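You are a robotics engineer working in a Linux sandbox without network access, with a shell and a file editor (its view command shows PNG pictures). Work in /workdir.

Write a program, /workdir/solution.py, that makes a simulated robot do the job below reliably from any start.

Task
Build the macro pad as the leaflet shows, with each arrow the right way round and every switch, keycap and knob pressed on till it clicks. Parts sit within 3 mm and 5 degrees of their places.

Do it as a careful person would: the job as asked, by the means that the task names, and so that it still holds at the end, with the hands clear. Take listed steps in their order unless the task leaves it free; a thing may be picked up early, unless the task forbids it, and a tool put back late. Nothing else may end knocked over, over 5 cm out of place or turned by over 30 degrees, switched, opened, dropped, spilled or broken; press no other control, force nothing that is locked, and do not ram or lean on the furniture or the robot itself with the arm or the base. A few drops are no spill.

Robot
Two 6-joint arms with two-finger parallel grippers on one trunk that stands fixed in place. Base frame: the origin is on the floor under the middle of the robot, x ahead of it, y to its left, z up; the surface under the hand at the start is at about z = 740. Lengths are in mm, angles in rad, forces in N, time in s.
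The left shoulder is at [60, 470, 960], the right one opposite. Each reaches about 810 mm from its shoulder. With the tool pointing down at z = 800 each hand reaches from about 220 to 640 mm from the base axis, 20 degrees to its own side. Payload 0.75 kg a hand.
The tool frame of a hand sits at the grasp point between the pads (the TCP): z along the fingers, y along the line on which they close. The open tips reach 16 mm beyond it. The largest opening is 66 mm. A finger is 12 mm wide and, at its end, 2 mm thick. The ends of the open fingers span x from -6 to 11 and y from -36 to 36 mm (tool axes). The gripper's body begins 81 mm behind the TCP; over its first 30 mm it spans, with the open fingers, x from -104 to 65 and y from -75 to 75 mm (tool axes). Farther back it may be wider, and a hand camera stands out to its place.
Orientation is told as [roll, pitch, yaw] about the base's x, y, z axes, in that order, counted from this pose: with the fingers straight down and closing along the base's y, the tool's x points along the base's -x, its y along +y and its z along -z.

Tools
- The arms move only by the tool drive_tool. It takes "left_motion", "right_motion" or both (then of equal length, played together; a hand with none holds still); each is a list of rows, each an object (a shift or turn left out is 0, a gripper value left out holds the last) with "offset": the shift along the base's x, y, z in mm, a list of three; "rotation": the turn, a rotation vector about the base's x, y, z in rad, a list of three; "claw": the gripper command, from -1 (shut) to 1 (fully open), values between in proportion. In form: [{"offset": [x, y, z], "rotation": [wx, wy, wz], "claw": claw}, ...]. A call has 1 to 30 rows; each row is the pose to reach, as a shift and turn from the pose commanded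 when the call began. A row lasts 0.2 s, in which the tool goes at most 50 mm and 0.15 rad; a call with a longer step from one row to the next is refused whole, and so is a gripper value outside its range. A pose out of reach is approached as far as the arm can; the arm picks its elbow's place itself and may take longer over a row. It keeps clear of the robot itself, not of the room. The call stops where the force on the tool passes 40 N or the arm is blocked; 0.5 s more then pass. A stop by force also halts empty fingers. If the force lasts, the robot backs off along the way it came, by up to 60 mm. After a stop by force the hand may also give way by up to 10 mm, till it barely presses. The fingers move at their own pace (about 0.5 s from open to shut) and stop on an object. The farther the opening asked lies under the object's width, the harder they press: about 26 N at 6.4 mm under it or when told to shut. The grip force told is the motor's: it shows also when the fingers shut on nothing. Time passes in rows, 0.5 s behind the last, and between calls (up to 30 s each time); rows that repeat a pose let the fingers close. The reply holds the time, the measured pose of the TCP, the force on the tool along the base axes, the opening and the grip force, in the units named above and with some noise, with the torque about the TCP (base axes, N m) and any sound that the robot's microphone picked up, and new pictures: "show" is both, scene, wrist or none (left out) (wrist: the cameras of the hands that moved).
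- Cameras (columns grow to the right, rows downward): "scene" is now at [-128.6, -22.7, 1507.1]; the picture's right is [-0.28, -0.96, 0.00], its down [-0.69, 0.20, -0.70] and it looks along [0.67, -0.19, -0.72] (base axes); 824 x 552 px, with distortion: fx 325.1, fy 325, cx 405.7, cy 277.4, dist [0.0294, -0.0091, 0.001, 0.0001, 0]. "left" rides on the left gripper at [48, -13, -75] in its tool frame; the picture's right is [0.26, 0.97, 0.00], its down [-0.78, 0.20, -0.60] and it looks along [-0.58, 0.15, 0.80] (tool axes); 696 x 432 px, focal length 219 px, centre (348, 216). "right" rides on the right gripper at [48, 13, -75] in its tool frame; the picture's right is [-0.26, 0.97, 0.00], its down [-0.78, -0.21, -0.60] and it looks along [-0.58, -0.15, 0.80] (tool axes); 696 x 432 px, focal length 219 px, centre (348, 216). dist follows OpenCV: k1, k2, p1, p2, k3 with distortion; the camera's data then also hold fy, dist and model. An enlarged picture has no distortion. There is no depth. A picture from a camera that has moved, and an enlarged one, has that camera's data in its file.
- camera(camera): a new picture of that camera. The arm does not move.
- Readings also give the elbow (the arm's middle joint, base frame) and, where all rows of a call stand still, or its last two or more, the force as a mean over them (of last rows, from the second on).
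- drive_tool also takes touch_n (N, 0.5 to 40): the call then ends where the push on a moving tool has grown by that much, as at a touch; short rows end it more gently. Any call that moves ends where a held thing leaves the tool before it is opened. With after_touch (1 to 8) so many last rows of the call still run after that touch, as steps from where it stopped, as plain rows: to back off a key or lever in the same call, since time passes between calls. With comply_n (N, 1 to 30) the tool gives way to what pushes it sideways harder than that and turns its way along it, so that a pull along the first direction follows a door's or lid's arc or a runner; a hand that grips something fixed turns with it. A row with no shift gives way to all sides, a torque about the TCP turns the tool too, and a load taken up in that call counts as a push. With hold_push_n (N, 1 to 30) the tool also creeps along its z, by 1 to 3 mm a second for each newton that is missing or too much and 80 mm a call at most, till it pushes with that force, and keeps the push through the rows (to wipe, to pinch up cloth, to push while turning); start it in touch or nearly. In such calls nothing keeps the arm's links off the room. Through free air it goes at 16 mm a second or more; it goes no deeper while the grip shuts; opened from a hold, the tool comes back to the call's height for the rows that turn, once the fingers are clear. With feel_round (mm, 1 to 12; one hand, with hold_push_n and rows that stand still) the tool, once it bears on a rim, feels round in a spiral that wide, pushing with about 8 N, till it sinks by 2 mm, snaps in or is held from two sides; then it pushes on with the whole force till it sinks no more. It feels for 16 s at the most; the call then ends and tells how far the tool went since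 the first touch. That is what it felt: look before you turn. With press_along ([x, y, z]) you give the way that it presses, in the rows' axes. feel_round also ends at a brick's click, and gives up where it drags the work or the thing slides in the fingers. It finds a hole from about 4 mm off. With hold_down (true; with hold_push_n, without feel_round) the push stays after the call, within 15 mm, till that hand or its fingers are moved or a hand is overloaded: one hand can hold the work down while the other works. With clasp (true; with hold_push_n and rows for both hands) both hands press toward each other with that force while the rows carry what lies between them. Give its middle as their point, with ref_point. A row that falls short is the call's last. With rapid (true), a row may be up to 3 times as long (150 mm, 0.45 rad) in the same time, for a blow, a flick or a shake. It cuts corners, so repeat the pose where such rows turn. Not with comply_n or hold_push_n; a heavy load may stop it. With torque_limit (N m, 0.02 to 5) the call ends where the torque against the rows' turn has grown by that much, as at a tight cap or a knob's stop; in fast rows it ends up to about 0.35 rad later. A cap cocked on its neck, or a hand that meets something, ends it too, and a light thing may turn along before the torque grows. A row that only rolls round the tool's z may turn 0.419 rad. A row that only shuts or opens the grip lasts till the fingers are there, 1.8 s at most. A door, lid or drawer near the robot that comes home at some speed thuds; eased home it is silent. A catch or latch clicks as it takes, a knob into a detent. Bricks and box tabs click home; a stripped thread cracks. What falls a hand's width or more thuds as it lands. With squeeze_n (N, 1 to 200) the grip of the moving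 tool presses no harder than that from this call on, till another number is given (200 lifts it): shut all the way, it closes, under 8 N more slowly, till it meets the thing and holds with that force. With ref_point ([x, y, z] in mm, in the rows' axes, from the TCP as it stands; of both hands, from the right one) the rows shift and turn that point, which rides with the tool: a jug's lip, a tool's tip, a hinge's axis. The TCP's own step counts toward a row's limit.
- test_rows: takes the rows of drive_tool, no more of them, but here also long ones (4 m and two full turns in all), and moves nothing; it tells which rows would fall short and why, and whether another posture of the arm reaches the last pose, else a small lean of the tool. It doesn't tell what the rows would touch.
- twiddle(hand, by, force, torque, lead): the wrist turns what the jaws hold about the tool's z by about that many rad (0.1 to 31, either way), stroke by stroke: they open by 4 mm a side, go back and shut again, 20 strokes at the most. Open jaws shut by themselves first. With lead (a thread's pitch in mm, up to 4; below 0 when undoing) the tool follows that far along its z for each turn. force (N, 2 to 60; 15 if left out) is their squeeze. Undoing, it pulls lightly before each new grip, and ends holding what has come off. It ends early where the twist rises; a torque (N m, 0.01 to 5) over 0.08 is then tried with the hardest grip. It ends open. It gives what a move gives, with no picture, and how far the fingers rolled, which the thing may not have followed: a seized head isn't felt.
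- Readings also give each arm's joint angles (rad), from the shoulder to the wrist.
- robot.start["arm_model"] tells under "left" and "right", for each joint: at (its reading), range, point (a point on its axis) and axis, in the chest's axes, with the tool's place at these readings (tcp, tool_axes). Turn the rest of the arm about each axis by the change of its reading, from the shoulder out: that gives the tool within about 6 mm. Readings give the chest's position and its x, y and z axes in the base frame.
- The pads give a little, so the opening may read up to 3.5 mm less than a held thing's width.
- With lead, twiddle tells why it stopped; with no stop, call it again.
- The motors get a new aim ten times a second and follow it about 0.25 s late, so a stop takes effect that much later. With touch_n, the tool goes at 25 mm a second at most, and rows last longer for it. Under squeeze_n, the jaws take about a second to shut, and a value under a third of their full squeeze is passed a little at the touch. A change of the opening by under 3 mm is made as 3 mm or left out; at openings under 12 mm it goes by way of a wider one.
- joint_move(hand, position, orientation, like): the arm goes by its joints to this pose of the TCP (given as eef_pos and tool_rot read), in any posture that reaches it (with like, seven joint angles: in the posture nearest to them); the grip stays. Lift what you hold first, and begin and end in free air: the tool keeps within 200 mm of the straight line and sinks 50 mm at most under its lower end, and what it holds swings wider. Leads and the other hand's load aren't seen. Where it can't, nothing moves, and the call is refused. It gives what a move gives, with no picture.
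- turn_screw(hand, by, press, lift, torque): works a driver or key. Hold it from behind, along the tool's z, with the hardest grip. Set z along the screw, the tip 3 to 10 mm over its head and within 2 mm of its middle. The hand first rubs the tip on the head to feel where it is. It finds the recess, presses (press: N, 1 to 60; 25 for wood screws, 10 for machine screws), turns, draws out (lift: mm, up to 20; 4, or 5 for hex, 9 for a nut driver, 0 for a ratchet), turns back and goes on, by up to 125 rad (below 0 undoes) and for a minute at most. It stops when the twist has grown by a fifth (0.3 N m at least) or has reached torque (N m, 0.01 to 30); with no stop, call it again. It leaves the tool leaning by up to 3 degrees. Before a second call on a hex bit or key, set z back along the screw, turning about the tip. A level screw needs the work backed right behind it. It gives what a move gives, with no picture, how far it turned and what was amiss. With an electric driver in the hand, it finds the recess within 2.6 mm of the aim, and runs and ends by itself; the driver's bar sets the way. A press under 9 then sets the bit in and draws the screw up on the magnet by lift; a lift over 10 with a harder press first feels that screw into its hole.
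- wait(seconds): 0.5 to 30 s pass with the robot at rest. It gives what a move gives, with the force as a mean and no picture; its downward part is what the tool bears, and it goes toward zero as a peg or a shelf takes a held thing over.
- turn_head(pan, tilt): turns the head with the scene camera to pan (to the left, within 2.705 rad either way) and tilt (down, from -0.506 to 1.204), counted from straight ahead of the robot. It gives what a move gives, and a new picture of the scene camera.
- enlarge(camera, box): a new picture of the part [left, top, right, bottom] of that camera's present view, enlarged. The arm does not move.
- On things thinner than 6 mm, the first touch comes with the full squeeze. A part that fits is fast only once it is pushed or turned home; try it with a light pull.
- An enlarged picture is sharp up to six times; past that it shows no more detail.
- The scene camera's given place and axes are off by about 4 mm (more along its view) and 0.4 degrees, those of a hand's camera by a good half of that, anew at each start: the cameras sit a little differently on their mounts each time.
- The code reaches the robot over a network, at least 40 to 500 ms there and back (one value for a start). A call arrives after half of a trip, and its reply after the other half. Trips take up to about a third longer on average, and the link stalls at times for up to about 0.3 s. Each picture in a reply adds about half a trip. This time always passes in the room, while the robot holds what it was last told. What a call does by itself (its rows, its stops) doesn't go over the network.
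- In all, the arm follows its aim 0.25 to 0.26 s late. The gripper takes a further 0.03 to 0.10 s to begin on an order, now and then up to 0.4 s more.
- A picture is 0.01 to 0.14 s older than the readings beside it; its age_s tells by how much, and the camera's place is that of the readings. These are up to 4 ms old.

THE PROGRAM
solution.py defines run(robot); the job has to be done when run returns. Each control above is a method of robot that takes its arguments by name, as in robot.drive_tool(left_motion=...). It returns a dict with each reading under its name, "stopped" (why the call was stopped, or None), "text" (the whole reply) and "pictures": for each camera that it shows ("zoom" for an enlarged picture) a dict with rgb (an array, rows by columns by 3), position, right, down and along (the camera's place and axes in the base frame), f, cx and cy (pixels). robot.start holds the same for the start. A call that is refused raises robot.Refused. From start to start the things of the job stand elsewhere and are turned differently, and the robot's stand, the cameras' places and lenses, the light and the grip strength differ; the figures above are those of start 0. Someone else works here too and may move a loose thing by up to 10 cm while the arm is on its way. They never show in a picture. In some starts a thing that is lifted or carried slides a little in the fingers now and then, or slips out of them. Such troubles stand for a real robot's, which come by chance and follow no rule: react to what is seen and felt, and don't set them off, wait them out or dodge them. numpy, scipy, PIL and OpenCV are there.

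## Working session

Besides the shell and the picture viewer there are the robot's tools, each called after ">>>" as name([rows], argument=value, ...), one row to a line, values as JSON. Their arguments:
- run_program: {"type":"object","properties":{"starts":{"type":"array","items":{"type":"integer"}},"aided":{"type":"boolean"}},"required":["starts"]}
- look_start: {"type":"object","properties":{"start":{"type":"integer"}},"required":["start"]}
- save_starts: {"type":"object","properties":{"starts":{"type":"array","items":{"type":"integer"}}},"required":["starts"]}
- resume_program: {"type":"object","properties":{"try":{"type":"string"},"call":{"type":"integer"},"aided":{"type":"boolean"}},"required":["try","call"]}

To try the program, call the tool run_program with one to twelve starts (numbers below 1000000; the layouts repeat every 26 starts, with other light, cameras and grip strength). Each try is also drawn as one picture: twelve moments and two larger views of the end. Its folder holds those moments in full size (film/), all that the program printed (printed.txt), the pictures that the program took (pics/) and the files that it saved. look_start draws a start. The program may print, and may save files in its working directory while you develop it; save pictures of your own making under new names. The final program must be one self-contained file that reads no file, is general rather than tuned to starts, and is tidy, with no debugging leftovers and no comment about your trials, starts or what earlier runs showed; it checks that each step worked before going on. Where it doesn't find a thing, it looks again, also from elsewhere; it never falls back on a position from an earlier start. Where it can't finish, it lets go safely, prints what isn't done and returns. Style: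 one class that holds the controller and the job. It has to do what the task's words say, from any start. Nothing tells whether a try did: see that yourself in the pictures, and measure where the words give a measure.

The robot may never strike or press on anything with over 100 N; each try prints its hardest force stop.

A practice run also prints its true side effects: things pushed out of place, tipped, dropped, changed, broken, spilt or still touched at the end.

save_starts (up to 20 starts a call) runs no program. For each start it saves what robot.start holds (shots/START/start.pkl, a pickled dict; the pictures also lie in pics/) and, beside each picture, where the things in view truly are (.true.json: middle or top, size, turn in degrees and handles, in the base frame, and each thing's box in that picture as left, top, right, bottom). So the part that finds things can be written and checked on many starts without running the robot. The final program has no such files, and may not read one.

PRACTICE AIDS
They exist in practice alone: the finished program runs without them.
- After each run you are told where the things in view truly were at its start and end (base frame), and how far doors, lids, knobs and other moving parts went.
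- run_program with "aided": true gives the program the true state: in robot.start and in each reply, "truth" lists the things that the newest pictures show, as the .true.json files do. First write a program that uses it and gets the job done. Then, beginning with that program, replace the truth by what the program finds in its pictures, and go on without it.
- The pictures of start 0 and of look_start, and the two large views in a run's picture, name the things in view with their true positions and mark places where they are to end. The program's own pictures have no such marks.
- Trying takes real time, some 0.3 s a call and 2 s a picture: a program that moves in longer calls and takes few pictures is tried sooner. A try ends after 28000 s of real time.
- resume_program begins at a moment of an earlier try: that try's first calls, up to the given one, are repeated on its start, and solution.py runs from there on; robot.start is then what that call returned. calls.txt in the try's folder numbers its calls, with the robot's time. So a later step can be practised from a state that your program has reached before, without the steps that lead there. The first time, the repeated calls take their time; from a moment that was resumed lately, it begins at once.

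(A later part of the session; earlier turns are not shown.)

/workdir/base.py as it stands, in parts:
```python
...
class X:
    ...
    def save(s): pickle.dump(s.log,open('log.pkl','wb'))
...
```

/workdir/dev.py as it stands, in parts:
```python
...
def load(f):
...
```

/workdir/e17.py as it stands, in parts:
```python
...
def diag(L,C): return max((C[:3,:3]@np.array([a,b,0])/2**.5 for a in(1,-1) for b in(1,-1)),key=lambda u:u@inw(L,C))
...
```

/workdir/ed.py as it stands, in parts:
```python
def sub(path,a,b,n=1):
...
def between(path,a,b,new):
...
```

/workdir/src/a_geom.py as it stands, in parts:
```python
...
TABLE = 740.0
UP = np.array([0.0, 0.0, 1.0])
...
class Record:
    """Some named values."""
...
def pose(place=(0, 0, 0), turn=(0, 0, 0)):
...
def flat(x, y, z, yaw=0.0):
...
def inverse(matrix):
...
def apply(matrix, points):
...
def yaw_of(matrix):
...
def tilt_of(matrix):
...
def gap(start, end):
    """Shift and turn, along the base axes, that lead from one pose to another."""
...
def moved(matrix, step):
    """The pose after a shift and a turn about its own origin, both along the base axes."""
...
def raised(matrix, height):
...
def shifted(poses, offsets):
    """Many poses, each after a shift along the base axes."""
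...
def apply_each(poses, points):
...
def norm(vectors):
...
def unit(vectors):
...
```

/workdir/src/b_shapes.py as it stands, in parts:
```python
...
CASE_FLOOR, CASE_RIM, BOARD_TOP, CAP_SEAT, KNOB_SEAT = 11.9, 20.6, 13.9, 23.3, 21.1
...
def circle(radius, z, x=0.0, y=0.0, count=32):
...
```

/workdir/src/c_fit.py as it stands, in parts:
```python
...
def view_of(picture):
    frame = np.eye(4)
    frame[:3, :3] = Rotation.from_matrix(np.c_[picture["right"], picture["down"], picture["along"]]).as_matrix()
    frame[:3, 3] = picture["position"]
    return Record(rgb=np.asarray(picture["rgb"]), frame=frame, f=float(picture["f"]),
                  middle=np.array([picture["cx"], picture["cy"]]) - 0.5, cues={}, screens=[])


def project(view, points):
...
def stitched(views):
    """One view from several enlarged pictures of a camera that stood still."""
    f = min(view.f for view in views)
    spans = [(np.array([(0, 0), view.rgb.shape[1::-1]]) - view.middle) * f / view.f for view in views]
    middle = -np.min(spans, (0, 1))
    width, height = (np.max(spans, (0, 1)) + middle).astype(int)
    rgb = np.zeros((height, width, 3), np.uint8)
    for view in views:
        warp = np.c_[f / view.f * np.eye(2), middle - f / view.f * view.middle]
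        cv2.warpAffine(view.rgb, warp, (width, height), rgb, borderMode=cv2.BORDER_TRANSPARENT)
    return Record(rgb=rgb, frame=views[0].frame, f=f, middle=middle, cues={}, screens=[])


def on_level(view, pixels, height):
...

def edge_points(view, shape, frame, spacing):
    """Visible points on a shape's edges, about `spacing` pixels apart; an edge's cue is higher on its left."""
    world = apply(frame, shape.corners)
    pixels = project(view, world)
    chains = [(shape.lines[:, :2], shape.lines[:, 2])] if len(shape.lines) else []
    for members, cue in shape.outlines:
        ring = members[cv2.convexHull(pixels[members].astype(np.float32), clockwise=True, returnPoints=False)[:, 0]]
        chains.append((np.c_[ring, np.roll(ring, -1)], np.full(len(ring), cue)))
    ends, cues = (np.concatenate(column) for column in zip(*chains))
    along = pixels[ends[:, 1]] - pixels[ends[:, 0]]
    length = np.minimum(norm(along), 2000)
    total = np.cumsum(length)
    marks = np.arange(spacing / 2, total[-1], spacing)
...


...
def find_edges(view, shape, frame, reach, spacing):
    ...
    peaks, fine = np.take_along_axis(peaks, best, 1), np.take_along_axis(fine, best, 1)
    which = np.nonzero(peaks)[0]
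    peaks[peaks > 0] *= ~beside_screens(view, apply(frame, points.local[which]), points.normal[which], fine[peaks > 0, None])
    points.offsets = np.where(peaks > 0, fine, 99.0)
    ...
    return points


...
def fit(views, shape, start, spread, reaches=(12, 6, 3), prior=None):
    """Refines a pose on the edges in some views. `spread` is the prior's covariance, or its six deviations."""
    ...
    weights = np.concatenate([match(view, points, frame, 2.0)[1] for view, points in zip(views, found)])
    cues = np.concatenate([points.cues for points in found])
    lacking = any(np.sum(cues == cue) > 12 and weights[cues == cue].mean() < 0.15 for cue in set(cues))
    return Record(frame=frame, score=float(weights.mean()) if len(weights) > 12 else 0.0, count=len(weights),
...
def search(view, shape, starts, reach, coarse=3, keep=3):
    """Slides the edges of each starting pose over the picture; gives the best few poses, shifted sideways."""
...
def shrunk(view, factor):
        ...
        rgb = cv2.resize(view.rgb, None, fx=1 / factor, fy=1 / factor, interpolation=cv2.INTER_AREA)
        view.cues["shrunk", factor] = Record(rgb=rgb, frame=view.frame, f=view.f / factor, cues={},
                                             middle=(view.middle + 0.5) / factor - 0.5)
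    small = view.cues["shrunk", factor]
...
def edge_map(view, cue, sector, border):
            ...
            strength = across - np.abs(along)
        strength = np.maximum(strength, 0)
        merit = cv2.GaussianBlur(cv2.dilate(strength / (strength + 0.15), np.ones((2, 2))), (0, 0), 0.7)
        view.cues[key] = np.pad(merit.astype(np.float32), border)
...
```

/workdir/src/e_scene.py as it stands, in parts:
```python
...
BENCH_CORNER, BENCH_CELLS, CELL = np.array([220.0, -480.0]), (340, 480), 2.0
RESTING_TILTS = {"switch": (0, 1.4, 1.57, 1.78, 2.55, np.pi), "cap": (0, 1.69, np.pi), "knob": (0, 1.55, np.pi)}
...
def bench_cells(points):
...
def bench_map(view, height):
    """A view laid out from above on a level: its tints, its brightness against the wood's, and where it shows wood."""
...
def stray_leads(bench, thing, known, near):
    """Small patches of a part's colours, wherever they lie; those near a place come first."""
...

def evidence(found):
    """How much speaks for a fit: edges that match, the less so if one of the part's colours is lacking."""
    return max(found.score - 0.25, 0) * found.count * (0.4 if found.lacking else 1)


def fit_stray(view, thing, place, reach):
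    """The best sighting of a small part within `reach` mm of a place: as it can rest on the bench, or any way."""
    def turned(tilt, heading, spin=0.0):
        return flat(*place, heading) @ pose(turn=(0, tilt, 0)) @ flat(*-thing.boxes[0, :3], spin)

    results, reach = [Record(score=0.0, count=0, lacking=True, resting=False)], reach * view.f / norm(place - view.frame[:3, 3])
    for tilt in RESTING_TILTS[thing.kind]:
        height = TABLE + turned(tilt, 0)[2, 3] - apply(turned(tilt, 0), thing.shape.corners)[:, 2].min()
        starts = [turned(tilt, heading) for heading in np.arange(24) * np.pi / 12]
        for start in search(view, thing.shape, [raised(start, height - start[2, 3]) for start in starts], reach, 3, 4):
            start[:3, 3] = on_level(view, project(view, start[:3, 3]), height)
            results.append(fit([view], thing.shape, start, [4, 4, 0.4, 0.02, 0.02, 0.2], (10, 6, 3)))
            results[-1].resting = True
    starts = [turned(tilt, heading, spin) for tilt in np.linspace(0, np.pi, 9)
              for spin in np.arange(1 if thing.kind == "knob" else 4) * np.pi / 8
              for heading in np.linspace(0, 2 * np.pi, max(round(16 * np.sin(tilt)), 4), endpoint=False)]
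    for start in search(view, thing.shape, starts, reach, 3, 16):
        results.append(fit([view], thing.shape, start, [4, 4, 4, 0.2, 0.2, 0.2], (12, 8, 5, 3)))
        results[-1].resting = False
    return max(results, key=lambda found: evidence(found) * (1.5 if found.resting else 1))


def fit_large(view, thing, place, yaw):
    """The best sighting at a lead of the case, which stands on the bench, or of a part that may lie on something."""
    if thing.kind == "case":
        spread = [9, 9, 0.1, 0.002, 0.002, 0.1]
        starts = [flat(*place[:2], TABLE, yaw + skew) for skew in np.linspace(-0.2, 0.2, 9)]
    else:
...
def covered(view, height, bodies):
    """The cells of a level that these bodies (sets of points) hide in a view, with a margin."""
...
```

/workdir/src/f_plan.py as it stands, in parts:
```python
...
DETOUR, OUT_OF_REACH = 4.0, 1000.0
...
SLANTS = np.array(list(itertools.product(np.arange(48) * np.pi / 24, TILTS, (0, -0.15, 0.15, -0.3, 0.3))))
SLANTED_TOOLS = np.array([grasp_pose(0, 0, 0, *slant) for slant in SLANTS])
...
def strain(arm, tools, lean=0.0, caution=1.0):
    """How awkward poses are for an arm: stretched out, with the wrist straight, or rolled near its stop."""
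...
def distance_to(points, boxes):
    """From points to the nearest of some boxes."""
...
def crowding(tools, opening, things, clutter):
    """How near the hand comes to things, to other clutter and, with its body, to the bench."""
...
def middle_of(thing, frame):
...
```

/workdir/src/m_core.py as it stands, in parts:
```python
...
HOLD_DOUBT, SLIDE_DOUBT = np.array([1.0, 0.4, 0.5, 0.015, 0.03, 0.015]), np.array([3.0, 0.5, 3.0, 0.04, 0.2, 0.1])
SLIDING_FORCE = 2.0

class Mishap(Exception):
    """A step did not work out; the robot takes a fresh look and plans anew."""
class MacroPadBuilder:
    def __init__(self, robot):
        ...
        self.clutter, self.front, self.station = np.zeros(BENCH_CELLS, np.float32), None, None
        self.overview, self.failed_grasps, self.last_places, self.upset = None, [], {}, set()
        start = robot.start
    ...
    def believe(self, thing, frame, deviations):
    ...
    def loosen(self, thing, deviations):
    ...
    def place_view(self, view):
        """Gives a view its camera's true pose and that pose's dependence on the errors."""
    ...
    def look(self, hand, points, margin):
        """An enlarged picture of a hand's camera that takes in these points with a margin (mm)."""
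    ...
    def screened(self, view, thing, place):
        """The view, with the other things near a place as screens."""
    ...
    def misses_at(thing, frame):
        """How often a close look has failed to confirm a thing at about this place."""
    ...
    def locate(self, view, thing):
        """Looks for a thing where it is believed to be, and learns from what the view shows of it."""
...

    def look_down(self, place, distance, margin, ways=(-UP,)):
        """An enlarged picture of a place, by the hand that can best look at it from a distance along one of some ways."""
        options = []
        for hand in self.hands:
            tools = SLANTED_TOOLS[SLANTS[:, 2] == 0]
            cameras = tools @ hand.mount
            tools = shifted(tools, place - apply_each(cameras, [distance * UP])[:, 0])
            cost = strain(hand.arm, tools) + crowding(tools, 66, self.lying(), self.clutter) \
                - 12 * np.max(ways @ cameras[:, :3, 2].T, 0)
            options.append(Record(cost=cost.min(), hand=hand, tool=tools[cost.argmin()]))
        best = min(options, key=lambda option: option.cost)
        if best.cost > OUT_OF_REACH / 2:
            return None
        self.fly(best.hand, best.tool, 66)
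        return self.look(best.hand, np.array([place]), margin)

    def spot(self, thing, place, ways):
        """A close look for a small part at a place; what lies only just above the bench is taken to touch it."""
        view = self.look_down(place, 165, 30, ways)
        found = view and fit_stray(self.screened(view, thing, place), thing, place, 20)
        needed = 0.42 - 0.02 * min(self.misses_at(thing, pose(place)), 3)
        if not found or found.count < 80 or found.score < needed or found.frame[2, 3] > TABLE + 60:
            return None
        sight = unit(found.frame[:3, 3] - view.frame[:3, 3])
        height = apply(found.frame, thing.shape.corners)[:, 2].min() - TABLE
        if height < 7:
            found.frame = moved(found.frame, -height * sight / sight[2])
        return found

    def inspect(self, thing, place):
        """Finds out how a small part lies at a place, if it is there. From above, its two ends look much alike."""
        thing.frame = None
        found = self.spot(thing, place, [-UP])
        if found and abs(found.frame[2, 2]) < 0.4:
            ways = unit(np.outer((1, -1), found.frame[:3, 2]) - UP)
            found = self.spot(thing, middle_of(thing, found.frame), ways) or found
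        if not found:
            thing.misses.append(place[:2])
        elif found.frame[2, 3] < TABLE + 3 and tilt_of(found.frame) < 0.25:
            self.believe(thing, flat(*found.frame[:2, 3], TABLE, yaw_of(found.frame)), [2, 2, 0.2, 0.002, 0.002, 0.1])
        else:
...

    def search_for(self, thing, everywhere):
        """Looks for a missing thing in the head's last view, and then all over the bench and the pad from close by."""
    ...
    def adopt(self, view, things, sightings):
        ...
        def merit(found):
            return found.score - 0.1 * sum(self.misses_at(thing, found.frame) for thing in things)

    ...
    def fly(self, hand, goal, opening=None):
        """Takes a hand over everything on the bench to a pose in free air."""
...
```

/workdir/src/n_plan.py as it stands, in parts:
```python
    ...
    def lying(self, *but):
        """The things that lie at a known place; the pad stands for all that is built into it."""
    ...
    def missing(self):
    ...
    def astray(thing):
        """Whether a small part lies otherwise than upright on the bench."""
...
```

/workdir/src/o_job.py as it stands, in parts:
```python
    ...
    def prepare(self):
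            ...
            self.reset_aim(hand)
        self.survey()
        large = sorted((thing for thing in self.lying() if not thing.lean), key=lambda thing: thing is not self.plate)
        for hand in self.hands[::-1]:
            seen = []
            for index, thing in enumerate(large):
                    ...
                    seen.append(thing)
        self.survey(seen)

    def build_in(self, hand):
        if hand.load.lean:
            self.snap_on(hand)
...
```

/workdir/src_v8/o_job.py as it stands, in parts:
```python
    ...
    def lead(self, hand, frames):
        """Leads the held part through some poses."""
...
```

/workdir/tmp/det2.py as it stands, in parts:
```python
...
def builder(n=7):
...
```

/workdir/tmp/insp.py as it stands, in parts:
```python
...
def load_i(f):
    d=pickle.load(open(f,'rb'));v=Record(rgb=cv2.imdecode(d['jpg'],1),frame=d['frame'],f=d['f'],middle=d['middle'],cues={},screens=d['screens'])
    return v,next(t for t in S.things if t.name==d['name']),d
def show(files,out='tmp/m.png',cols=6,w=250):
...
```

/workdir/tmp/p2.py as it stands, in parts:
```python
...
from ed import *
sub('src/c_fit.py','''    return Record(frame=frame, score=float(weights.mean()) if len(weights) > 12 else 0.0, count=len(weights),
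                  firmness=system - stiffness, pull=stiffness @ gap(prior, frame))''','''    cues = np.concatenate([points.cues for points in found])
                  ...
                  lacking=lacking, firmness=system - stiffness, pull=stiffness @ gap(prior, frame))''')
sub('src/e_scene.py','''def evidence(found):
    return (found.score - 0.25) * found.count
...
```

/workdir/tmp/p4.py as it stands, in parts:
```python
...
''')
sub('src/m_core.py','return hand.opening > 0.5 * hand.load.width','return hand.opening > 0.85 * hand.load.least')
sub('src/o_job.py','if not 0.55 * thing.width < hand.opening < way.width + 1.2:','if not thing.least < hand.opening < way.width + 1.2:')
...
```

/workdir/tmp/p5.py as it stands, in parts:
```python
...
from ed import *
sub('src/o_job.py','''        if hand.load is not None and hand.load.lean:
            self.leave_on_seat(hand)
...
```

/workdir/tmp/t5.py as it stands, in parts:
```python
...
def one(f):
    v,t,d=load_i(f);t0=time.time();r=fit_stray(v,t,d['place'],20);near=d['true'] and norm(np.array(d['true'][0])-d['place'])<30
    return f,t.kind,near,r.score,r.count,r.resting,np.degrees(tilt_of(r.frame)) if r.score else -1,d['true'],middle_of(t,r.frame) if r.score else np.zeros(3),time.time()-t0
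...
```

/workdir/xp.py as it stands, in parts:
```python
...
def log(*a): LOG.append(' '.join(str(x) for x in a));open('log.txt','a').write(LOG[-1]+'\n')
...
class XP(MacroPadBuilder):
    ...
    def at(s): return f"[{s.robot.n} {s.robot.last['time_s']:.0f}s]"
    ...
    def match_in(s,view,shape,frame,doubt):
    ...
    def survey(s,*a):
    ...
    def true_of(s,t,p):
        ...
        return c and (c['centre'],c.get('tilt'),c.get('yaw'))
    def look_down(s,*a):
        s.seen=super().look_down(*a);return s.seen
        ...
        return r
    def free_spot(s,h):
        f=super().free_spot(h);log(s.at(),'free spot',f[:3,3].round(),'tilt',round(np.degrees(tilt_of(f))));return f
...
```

View /workdir/tmp/m.png

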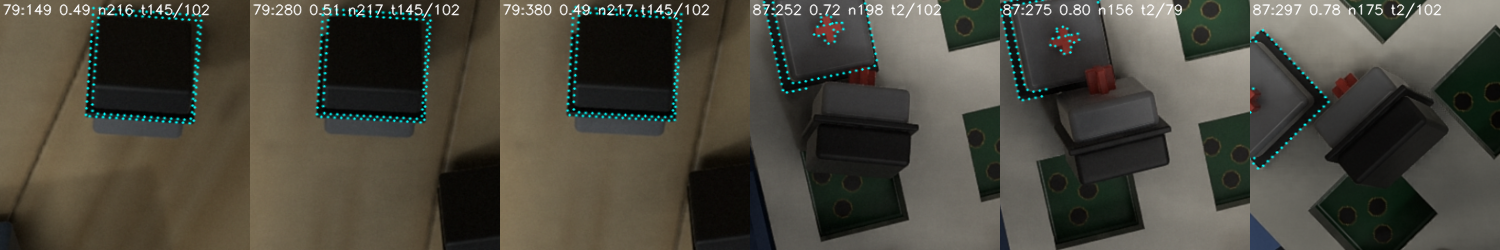

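```bash
cd /workdir && grep "adopt silver" runs/040_start83/log.txt | head -3 | cut -c1-150; grep -n "silver" runs/040_start83/log.txt | grep "inspect\|take\|MISHAP" | cut -c1-170 | head -14; grep -o '"name": "silver knob"[^}]*' runs/040_start83/truth.jsonl | sed -n '1p;$p' | cut -c1-160; ls runs/040_start83/scene*jpg | tail -3
```

```text
   adopt silver 1 [(0.57, 601.0, -158.0), (np.float32(0.26), 416.0, 261.0)]
   adopt silver 1 [(0.57, 599.0, -150.0), (np.float32(0.25), 418.0, 235.0)]
   adopt silver 1 [(0.57, 599.0, -152.0), (np.float32(0.28), 553.0, 199.0)]
687:[548 1222s] take silver right ROUGH tool tilt 0.6 lean 0.0 cost 10.9 at [ 601. -155.  740.] 1 tilt 0 stop None
703:[564 1264s] inspect silver [ 390. -127.  748.] False False true None
704:[564 1264s] MISHAP the silver is not where it was
713:[581 1297s] inspect silver [492. 170. 767.] True ([504.0, 171.0, 765.0], 44) true None
714:[581 1297s] take silver left ROUGH tool tilt 0.3 lean -0.3 cost 17.0 at [499. 169. 759.] 33 tilt 44 stop None
717:[583 1304s] MISHAP the silver is not where it was
782:[692 1503s] inspect silver [ 648. -348.  748.] True ([628.0, -342.0, 752.0], 69) true None
783:[692 1503s] take silver right ROUGH tool tilt 0.3 lean 0.0 cost 52.1 at [ 635. -342.  749.] 175 tilt 69 stop None
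794:[709 1536s] inspect silver [ 650. -346.  748.] True ([628.0, -343.0, 750.0], 89) true None
795:[709 1536s] take silver right ROUGH tool tilt 0.54 lean -0.27 cost 55.5 at [ 628. -351.  749.] 89 tilt 89 stop None
807:[731 1590s] inspect silver [ 650. -346.  748.] True ([626.0, -342.0, 751.0], 76) true None
808:[731 1590s] take silver right ROUGH tool tilt 0.62 lean -0.12 cost 54.8 at [ 634. -342.  749.] 179 tilt 76 stop None
runs/040_start83/scene_0684.jpg
runs/040_start83/scene_0704.jpg
runs/040_start83/scene_0723.jpg
```

View /workdir/runs/040_start83/film.png

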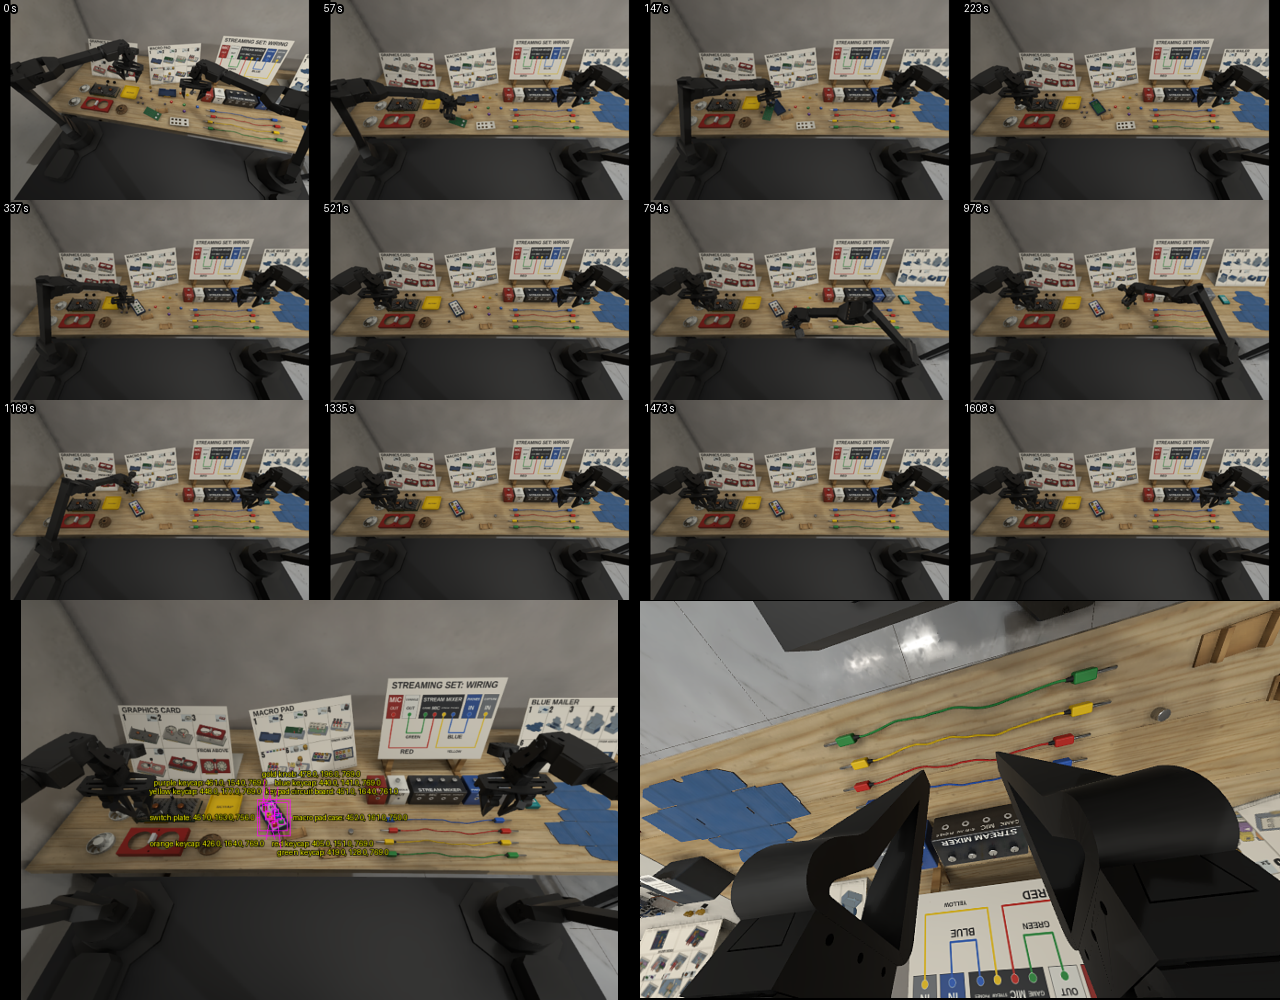

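```bash
cd /workdir && sed -n '687,712p' runs/040_start83/log.txt | grep -v "  drv" | cut -c1-170; grep "adopt silver" runs/040_start83/log.txt | tail -6 | cut -c1-150; cat > tmp/t6.py <<'EOF'
import sys;sys.path.insert(0,'/workdir/tmp')
from insp import *
show([f'runs/040_start{a}/insp_{b:04d}.pkl' for a,b in [(83,564),(83,581),(83,692),(83,709)]],cols=4,w=300)
a=np.array(Image.open('tmp/m.png'));s=np.array(Image.open('runs/040_start83/scene_0684.jpg'));print(s.shape)
v,t,d=load_i('runs/040_start83/insp_0564.pkl')
b=np.concatenate([cv2.resize(s,(700,400),interpolation=cv2.INTER_AREA),cv2.resize(v.rgb,(500,400))],1)
Image.fromarray(np.concatenate([a,b],0)).save('tmp/m.png')
EOF
python3 tmp/t6.py
```

```text
[548 1222s] take silver right ROUGH tool tilt 0.6 lean 0.0 cost 10.9 at [ 601. -155.  740.] 1 tilt 0 stop None
     fit 551 192 0.45 310 [-1.9 -0.2  0.1  0.2  0.1 -0.7] sd [2.5 2.6 0.7 0.3 0.3 6.6]
[556 1243s] free spot [ 388. -128.  740.] tilt 0
[564 1264s] inspect silver [ 390. -127.  748.] False False true None
[564 1264s] MISHAP the silver is not where it was
[564 1264s] RECOVER
   adopt case 1 [(0.65, 457.0, 164.0)]
   adopt silver 1 [(0.51, 388.0, -124.0), (np.float32(0.23), 346.0, 376.0)]
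[575 1275s] survey missing ['silver']
   adopt silver 1 [(0.51, 388.0, -124.0), (0.23, 825.0, 350.0)]
   adopt silver 1 [(0.51, 388.0, -124.0), (0.23, 825.0, 350.0)]
   adopt silver 1 [(0.51, 388.0, -124.0), (0.24, 825.0, 349.0)]
   adopt silver 1 [(0.51, 388.0, -124.0), (0.25, 824.0, 350.0)]
   adopt silver 1 [(0.52, 388.0, -124.0), (0.23, 824.0, 350.0)]
   adopt silver 1 [(0.51, 388.0, -124.0), (0.24, 824.0, 349.0)]
(1072, 2403, 3)
```

View /workdir/tmp/m.png

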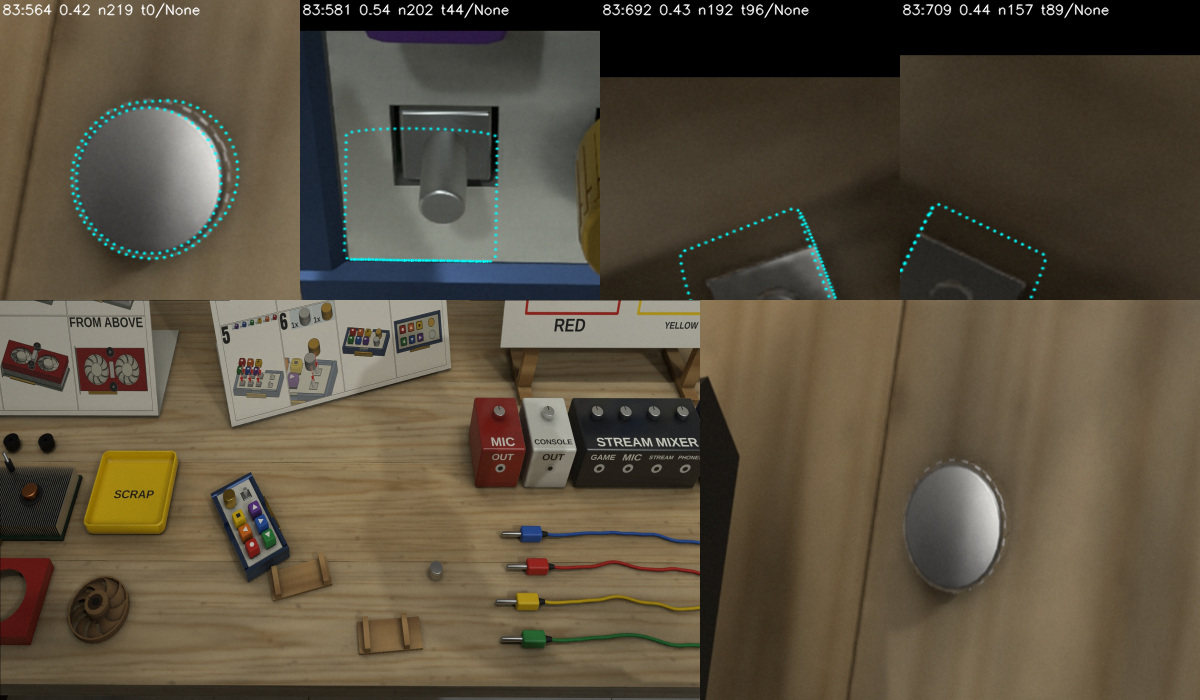

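```bash
cd /workdir && grep -B2 -A1 -m3 "!! .*force on the tool" runs/040_start83/log.txt | cut -c1-130; cat tmp/det2.py | head -30; cat > tmp/t7.py <<'EOF'
import sys;sys.path.insert(0,'/workdir/tmp')
from det2 import *
import glob
f=sorted(glob.glob('runs/040_start83/ck_05*.ck'))[-1];print(f)
s=builder();s.__dict__=pickle.load(open(f,'rb'))
c=s.clutter;img=cv2.applyColorMap(np.clip(c*2.5,0,255).astype(np.uint8),cv2.COLORMAP_VIRIDIS)[::-1,::-1,::-1]
v=s.overview
Image.fromarray(cv2.resize(np.ascontiguousarray(img),None,fx=2,fy=2,interpolation=cv2.INTER_NEAREST)).save('tmp/m.png');print(c.max())
EOF
python3 tmp/t7.py
```

```text
   adopt silver 1 [(0.52, 388.0, -124.0), (0.24, 825.0, 350.0)]
[593 1312s] survey missing ['silver']
   !! 595 stopped in row 10 (right hand): the force on the tool passed its limit at 42 N (the readings are from after the stop); t
      drv 595 [0. 0. 0. 0. 0. 0.] F [-2.8 -0.5  5.6] o 65.1
--
   adopt silver 1 [(0.5, 388.0, -124.0), (0.25, 825.0, 350.0)]
[606 1335s] survey missing ['silver']
   !! 608 stopped in row 12 (right hand): the force on the tool passed its limit at 44 N (the readings are from after the stop); t
      drv 608 [0. 0. 0. 0. 0. 0.] F [-3.2 -0.6  5.7] o 65.1
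--
   adopt silver 1 [(0.51, 388.0, -124.0), (0.24, 825.0, 350.0)]
[619 1358s] survey missing ['silver']
   !! 621 stopped in row 10 (right hand): the force on the tool passed its limit at 40 N (the readings are from after the stop); t
      drv 621 [0. 0. 0. 0. 0. 0.] F [-2.7 -0.7  5.3] o 64.8
# survey on saved scenes of runs, with the state of the checkpoint before it
import sys,time;sys.path.insert(0,'/workdir')
from dev import *
for _f in sorted(glob.glob('/workdir/src/[m-z]_*.py')): pass
exec(compile(''.join(open(f).read() for f in sorted(glob.glob('/workdir/src/[m-z]_*.py'))),'core','exec'))
class B(MacroPadBuilder):
    def adopt(s,view,things,sightings):
        s.msg+=f' {things[0].name[:3]}:'+','.join(f'{int(100*f.score)}' for f in sightings[max(len(things)-1,0):len(things)+1]);super().adopt(view,things,sightings)
def builder(n=7):
    s=B(Record(start=pickle.load(open(f'/workdir/shots/{n}/start.pkl','rb'))));s.msg='';return s
def scene(run,n):
    f=f'{run}/scene_{n:04d}';fr,ff,mid=pickle.load(open(f+'.pkl','rb'));return Record(rgb=np.ascontiguousarray(cv2.imread(f+'.jpg')[...,::-1]),frame=fr,told=fr,f=ff,middle=mid,cues={},screens=[])
if __name__=='__main__':
  for a in sys.argv[1:]:
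    run,*ns=a.split(',');run='runs/'+run;_,_,T=run_data(run)
    for n in [int(x) for x in ns] or [int(f[-8:-4]) for f in sorted(glob.glob(run+'/scene_*.jpg'))]:
        s=builder();cks=[f for f in sorted(glob.glob(run+'/ck_*.ck')) if int(f[-7:-3])>=n] or sorted(glob.glob(run+'/ck_*.ck'))[-1:]
        old=pickle.load(open(cks[0],'rb'))
        for t,o in zip(s.things,old['things']):
            if o.seated: s.count_in(t)
        v=scene(run,n);v.eye=s.head;s.place_view(v);t0=time.time();s.find_things(v)
        print(run[-7:],n,f'{time.time()-t0:.0f}s',s.msg,'MISSING',[t.name for t in s.missing()],None if s.pad.frame is None else (s.pad.frame[:2,3].round(),round(np.degrees(yaw_of(s.pad.frame)))),[(t['centre'][:2],t['yaw']) for t in T.get(n,[]) if 'case' in t['name']])
runs/040_start83/ck_0581.ck
97.5
```

View /workdir/tmp/m.png

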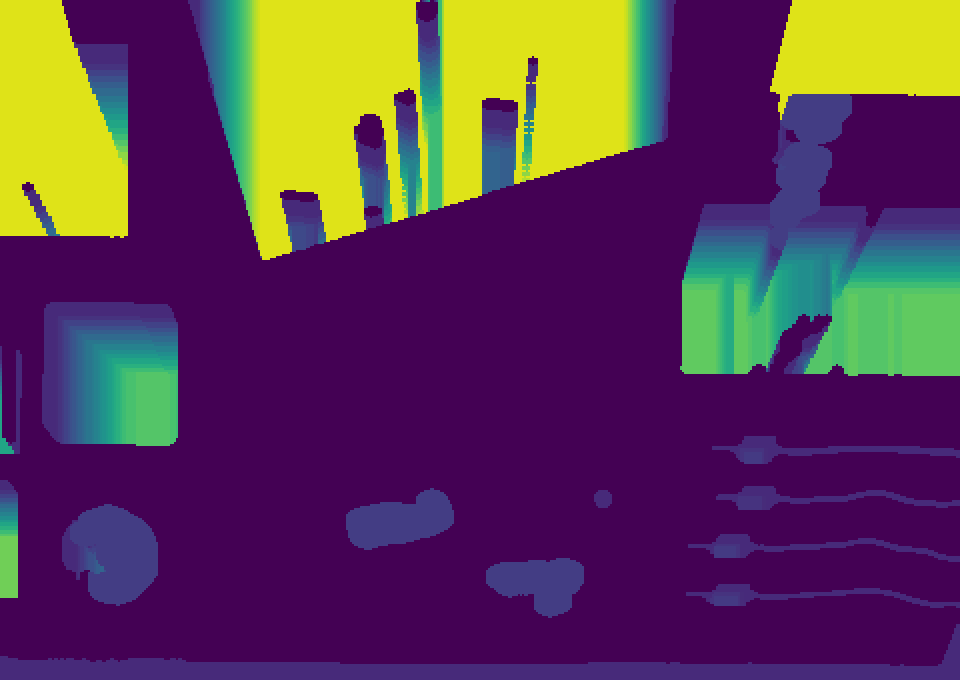

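```bash
cd /workdir && cat > tmp/p6.py <<'EOF'
import sys;sys.path.insert(0,'/workdir')
from ed import *
sub('src/c_fit.py','''middle=np.array([picture["cx"], picture["cy"]]) - 0.5, cues={}, screens=[])''','''middle=np.array([picture["cx"], picture["cy"]]) - 0.5, cues={}, screens=[], known=[])''')
sub('src/c_fit.py','''middle=middle, cues={}, screens=[])''','''middle=middle, cues={}, screens=[], known=[])''')
sub('src/c_fit.py','''f=view.f / factor, cues={},
''','''f=view.f / factor, cues={}, known=view.known,
''')
sub('src/c_fit.py','''def edge_points(view''','''def unexplained(view):
    """Which pixels lie off the edges of the things that are known to be in a view."""
    if "unexplained" not in view.cues:
        mask = np.ones(view.rgb.shape[:2], np.float32)
        for point in view.known:
            radius = round(0.6 * view.f / norm(point - view.frame[:3, 3]))
            cv2.circle(mask, np.rint(project(view, point)).astype(int).tolist(), radius, 0, -1)
        view.cues["unexplained"] = mask
    return view.cues["unexplained"]


def values_at(image, pixels):
    pixels = np.clip(np.rint(pixels), 0, np.subtract(image.shape[1::-1], 1)).astype(int)
    return image[pixels[..., 1], pixels[..., 0]]


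def edge_points(view''')
sub('src/c_fit.py','''    which = np.nonzero(peaks)[0]
''','''    peaks *= values_at(unexplained(view), points.pixels[:, None] + fine[..., None] * points.normal[:, None])
    which = np.nonzero(peaks)[0]
''')
sub('src/c_fit.py','''    cues = np.concatenate([points.cues for points in found])
''','''    fresh = np.concatenate([values_at(unexplained(view), points.pixels) > 0 for view, points in zip(views, found)])
    weights, cues = weights[fresh], np.concatenate([points.cues for points in found])[fresh]
''')
sub('src/c_fit.py','strength = np.maximum(strength, 0)\n','strength = np.maximum(strength, 0) * unexplained(view)\n')
between('src/e_scene.py','def evidence(found):','def fit_large(','''def evidence(found):
    """How much speaks for a fit: edges that match, the less so if one of the part's colours is lacking."""
    return max(found.score - 0.25, 0) * found.count * (0.4 if found.lacking else 1)


def fit_stray(view, thing, place, levels):
    """The likeliest ways in which a small part lies near a place: as it can rest on some levels, or any way."""
    def turned(tilt, heading, spin=0.0):
        return flat(*place, heading) @ pose(turn=(0, tilt, 0)) @ flat(*-thing.boxes[0, :3], spin)

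    results, reach = [], 20 * view.f / norm(place - view.frame[:3, 3])
    for level, tilt in itertools.product(levels, RESTING_TILTS[thing.kind]):
        height = level + turned(tilt, 0)[2, 3] - apply(turned(tilt, 0), thing.shape.corners)[:, 2].min()
        starts = [turned(tilt, heading) for heading in np.arange(24) * np.pi / 12]
        for start in search(view, thing.shape, [raised(start, height - start[2, 3]) for start in starts], reach, 3, 4):
            start[:3, 3] = on_level(view, project(view, start[:3, 3]), height)
            results.append(fit([view], thing.shape, start, [4, 4, 0.4, 0.02, 0.02, 0.2], (10, 6, 3)))
            results[-1].resting = True
    for tilt in np.linspace(0, np.pi, 9):
        starts = [turned(tilt, heading, spin) for spin in np.arange(1 if thing.kind == "knob" else 4) * np.pi / 8
                  for heading in np.linspace(0, 2 * np.pi, max(round(16 * np.sin(tilt)), 4), endpoint=False)]
        for start in search(view, thing.shape, starts, reach, 3, 3):
            results.append(fit([view], thing.shape, start, [4, 4, 4, 0.2, 0.2, 0.2], (12, 8, 5, 3)))
            results[-1].resting = False
    kept = []
    for found in sorted(results, key=lambda found: -evidence(found) * (1.5 if found.resting else 1)):
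        if all(norm(gap(found.frame, other.frame)[:3]) > 5 or found.frame[:3, 2] @ other.frame[:3, 2] < 0.97 for other in kept):
            kept.append(found)
    return kept


''')
between('src/m_core.py','    def look_down(self, place','    def search_for(','''    def look_down(self, place, distance, margin, ways=(-UP,)):
        """An enlarged picture of a place along one of some ways, by the hand that can take it best, if any safely can."""
        options = []
        for hand, farther in itertools.product(self.hands, (0, 45)):
            tools = SLANTED_TOOLS[SLANTS[:, 2] == 0]
            cameras = tools @ hand.mount
            tools = shifted(tools, place - apply_each(cameras, [(distance + farther) * UP])[:, 0])
            crowd = crowding(tools, 66, self.lying(), np.where(self.clutter > 90, 300, self.clutter))
            cost = strain(hand.arm, tools) + crowd + OUT_OF_REACH * (crowd > 9) + farther / 15 \\
                - 12 * np.max(ways @ cameras[:, :3, 2].T, 0)
            options.append(Record(cost=cost.min(), hand=hand, tool=tools[cost.argmin()]))
        best = min(options, key=lambda option: option.cost)
        if best.cost > OUT_OF_REACH / 2:
            return None
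        self.fly(best.hand, best.tool, 66)
        return self.look(best.hand, np.array([place]), margin)

    def small_parts(self):
        """The small parts whose poses are known, built in or not, with these poses."""
        return [(thing, self.pad.frame @ thing.seat if thing.seated else thing.frame) for thing in self.things
                if thing.lean and (thing.frame is not None or thing.seated and self.pad.frame is not None)]

    def beside_pad(self, place, distance):
        return self.pad.frame is not None and distance_to(apply(inverse(self.pad.frame), place), self.pad.boxes) < distance

    def spot(self, thing, place, ways):
        """A close view of a place, and the likeliest ways in which it shows a small part that is not yet known."""
        view, levels = self.look_down(place, 165, 30, ways), [TABLE]
        if view is None:
            return [], []
        if self.beside_pad(place, 25):
            self.loosen(self.pad, [1, 1, 0, 0, 0, 0.01])
            self.locate(view, self.pad)
            view.known, view.cues = apply(self.pad.frame, edge_points(view, self.pad.shape, self.pad.frame, 3.0).local), {}
            levels.append(TABLE + self.plate.seat[2, 3] + self.plate.boxes[0, [2, 5]].sum())
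        view = self.screened(view, thing, place)
        taken = np.reshape([middle_of(*known) for known in self.small_parts()], (-1, 3))
        return [view], [found for found in fit_stray(view, thing, place, levels)
                        if np.all(norm(taken - middle_of(thing, found.frame)) > 8) and found.frame[2, 3] < TABLE + 60][:4]

    def inspect(self, thing, place):
        """Finds out how a small part lies at a place, if it is there; unless it stands upright, from two sides."""
        def support(found):
            found.fits = [self.match_in(view, thing.shape, found.frame, STRAY_DOUBT) for view in views]
            return sum(map(evidence, found.fits)) * (1.3 if found.resting else 1)

        thing.frame, tries = None, self.misses_at(thing, pose(place))
        thing.misses.append(place[:2])
        views, sightings = self.spot(thing, place, [unit(apply(flat(0, 0, 0, 2.4 * tries), (0.5 * (tries > 0), 0, -1)))])
        if not sightings:
            return False
        best = sightings[0]
        if best.resting and not self.astray(Record(lean=thing.lean, frame=best.frame)):
            if best.score < thing.near_score - 0.03 * min(tries, 2):
                return False
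            self.believe(thing, flat(*best.frame[:2, 3], TABLE, yaw_of(best.frame)), [2, 2, 0.2, 0.002, 0.002, 0.1])
        elif best.score > 0.33:
            ways = unit(np.outer((1, -1), unit(best.frame[:3, 2] * [1, 1, 0] + 1e-6)) - UP)
            views, sightings = map(list.__add__, (views, sightings), self.spot(thing, middle_of(thing, best.frame), ways))
            best = max(sightings, key=support)
            if np.mean([found.score * (found.count > 60) for found in best.fits]) < 0.42 - 0.02 * min(tries, 2):
                return False
            self.believe(thing, best.frame, [2, 2, 0.5, 0.04, 0.04, 0.08] if best.resting else [3, 3, 3, 0.1, 0.1, 0.1])
            for view in views:
                self.place_view(view)
                self.locate(view, thing)
        thing.checked = thing.frame is not None
        thing.misses = thing.misses[:len(thing.misses) - thing.checked]
        return thing.checked

    def unlikelihood(self, thing, place):
        """Grows with each vain look at a place, and where the bench held other clutter before the thing was moved."""
        return self.misses_at(thing, pose(place)) + 4 * (self.fixtures[bench_cells(place)] and thing.name in self.met)

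    def follow_leads(self, view, thing, near):
        """Inspects the patches of a small part's colour that a view shows, on the bench or on the pad."""
        bench = bench_map(view, TABLE + 8)
        known = covered(view, bench.height, [apply(frame, other.shape.corners) for other, frame in self.small_parts()])
        leads = []
        for place, merit in stray_leads(bench, thing, known | (self.clutter > 40), near):
            above = on_level(view, project(view, place), TABLE + CASE_RIM + 6)
            place = above if self.beside_pad(above, 9) else place
            leads.append((merit / (1 + 2 * self.unlikelihood(thing, place)), place))
        return any(self.inspect(thing, place) for _, place in sorted(leads, key=lambda lead: -lead[0])[:3])

''')
sub('src/m_core.py','''SLIDING_FORCE = 2.0''','''STRAY_DOUBT = np.diag(np.array([1.5, 1.5, 1.5, 0.03, 0.03, 0.03]) ** 2)
SLIDING_FORCE = 2.0''')
sub('src/m_core.py','''            return found.score - 0.1 * sum(self.misses_at(thing, found.frame) for thing in things)''',
'''            return found.score - 0.04 * max(self.unlikelihood(thing, found.frame[:3, 3]) for thing in things)''')
sub('src/m_core.py','''        self.overview, self.failed_grasps,''','''        self.fixtures, self.met = np.zeros(BENCH_CELLS, bool), set()
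        self.overview, self.failed_grasps,''')
sub('src/o_job.py','''        self.survey(seen)
''','''        self.survey(seen)
        self.fixtures = self.clutter > 0
        self.met = {thing.name for thing in self.things if thing.lean} - {thing.name for thing in self.missing()}
''')
sub('src/o_job.py','''                self.survey()
        raise Mishap(f"the {(self.pad if found else parts[0]).name} is not to be seen")''','''                self.survey()
        for thing in self.things:
            thing.misses = thing.misses[-2:]
        raise Mishap(f"the {(self.pad if found else parts[0]).name} is not to be seen")''')
between('xp.py','    def look_down(s,*a):','    def free_spot(','''    def spot(s,t,place,ways):
        V,F=super().spot(t,place,ways)
        log('     spot',s.robot.n,t.name,place.round(),[(round(f.score,2),f.count,round(np.degrees(tilt_of(f.frame))),'R' if f.resting else '',middle_of(t,f.frame).round().tolist()) for f in F[:3]])
        for v in V:
            pickle.dump(dict(jpg=cv2.imencode('.png',v.rgb)[1],frame=v.frame,f=v.f,middle=v.middle,screens=v.screens,known=v.known,name=t.name,kind=t.kind,place=place,true=s.true_of(t,place),found=[f.frame for f in F]),open(f'insp_{s.robot.n:04d}.pkl','wb'))
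        return V,F
    def inspect(s,t,place):
        r=super().inspect(t,place)
        log(s.at(),'inspect',t.name,place.round(),r,r and (middle_of(t,t.frame).round().tolist(),round(np.degrees(tilt_of(t.frame)))),'true',s.true_of(t,middle_of(t,t.frame) if r else place))
        return r
''')
sub('tmp/det2.py','cues={},screens=[])','cues={},screens=[],known=[])')
sub('tmp/insp.py',"screens=d['screens'])","screens=d['screens'],known=d.get('known',[]))")
sub('tmp/insp.py',"r=fit_stray(v,t,d['place'],20)","r=fit_stray(v,t,d['place'],[TABLE,TABLE+18.9][:1+bool(len(v.known))])[0]")
sub('tmp/t5.py',"r=fit_stray(v,t,d['place'],20)","r=fit_stray(v,t,d['place'],[TABLE,TABLE+18.9][:1+bool(len(v.known))])[0]")
EOF
python3 tmp/p6.py && grep -n "Record(rgb\|rgb=" tmp/all.py; ./mk.sh; time python3 tmp/t5.py 038
```

```text
7:    s=builder(n);v=scn.mosaic(R[n]);v=Record(rgb=v.rgb,frame=FR[n],told=FR[n],f=v.f,middle=v.middle,cues={},screens=[],eye=s.head)
switch 19 / 20 scores [0.47 0.49 0.58] false [(0.53, 63), (0.52, 41), (0.38, 65), (0.37, 96), (0.29, 71), (0.25, 190)] t 2.9
   038_start9/insp_0221.pkl 0.49 189 False 177 [413. 199. 751.] ([412.0, 200.0, 747.0], 146, -2.0)
cap 30 / 30 scores [0.54 0.57 0.68] false [] t 1.4
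knob 21 / 21 scores [0.45 0.52 0.58] false [] t 1.7
real	1m29.820s
user	2m46.378s
sys	0m0.948s
```

```bash
cd /workdir && cat mk.sh && wc -l src/*.py xp.py e20.py && ls && cat e20.py
```

```text
#!/bin/bash
# mk.sh [stop expression on s] [checkpoint file]
cd /workdir
cat src/[a-z]_*.py xp.py > solution.py
if [ -n "$1" ]; then echo "XP.STOP=lambda s:$1" >> solution.py; fi
if [ -n "$2" ]; then echo "BLOBS=['$(base64 -w0 $2)']" >> solution.py; fi
python3 -m py_compile solution.py
   107 src/a_geom.py
   157 src/b_shapes.py
   273 src/c_fit.py
    62 src/d_arm.py
   203 src/e_scene.py
   131 src/f_plan.py
   538 src/m_core.py
   205 src/n_plan.py
   379 src/o_job.py
   114 xp.py
    13 e20.py
  2182 total
__pycache__
base.py
dev.py
e1.py
e10.py
e11.py
e12.py
e13.py
e14.py
e15.py
e16.py
e17.py
e18.py
e19.py
e2.py
e20.py
e3.py
e4.py
e5.py
e6.py
e7.py
e8.py
e9.py
ed.py
lay.py
mk.sh
mont.py
pics
runs
shots
solution.py
src
src_v8
start0
tmp
xp.py
class XQ(XP):
    "lets some parts fall on their way to the pad"
    def build_in(s,h):
        if not hasattr(s,'plan'):
            s.luck=np.random.default_rng(int(s.pad.frame[0,3]*100))
            s.plan={int(s.luck.integers(15,17)),int(s.luck.integers(9,15)),int(s.luck.integers(3,9)),int(s.luck.integers(1,3))};log('PLAN',s.plan)
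        n=len(s.remaining())
        if n in s.plan:
            s.plan.discard(n);t=h.load;seat,_=s.seat_for(h);goal=raised(s.pad.frame@seat,t.drop+20 if t.lean else 40)@inverse(h.hold)
            way=s.way_across(h,goal);share=1 if t.lean and s.luck.random()<0.6 else s.luck.uniform(0.2,0.9)
            s.drive(h,way[:max(int(share*len(way)),1)]);log(s.at(),'DROP',t.name,round(share,2),s.tool(h)[:3,3].round());s.tries=getattr(s,'tries',[])+['('+t.kind+' drop)']
            h.load=None;s.drive(h,[h.plan]*2,min(h.opening+6,66));h.load=t;s.grip(h,0)
        super().build_in(h)
```

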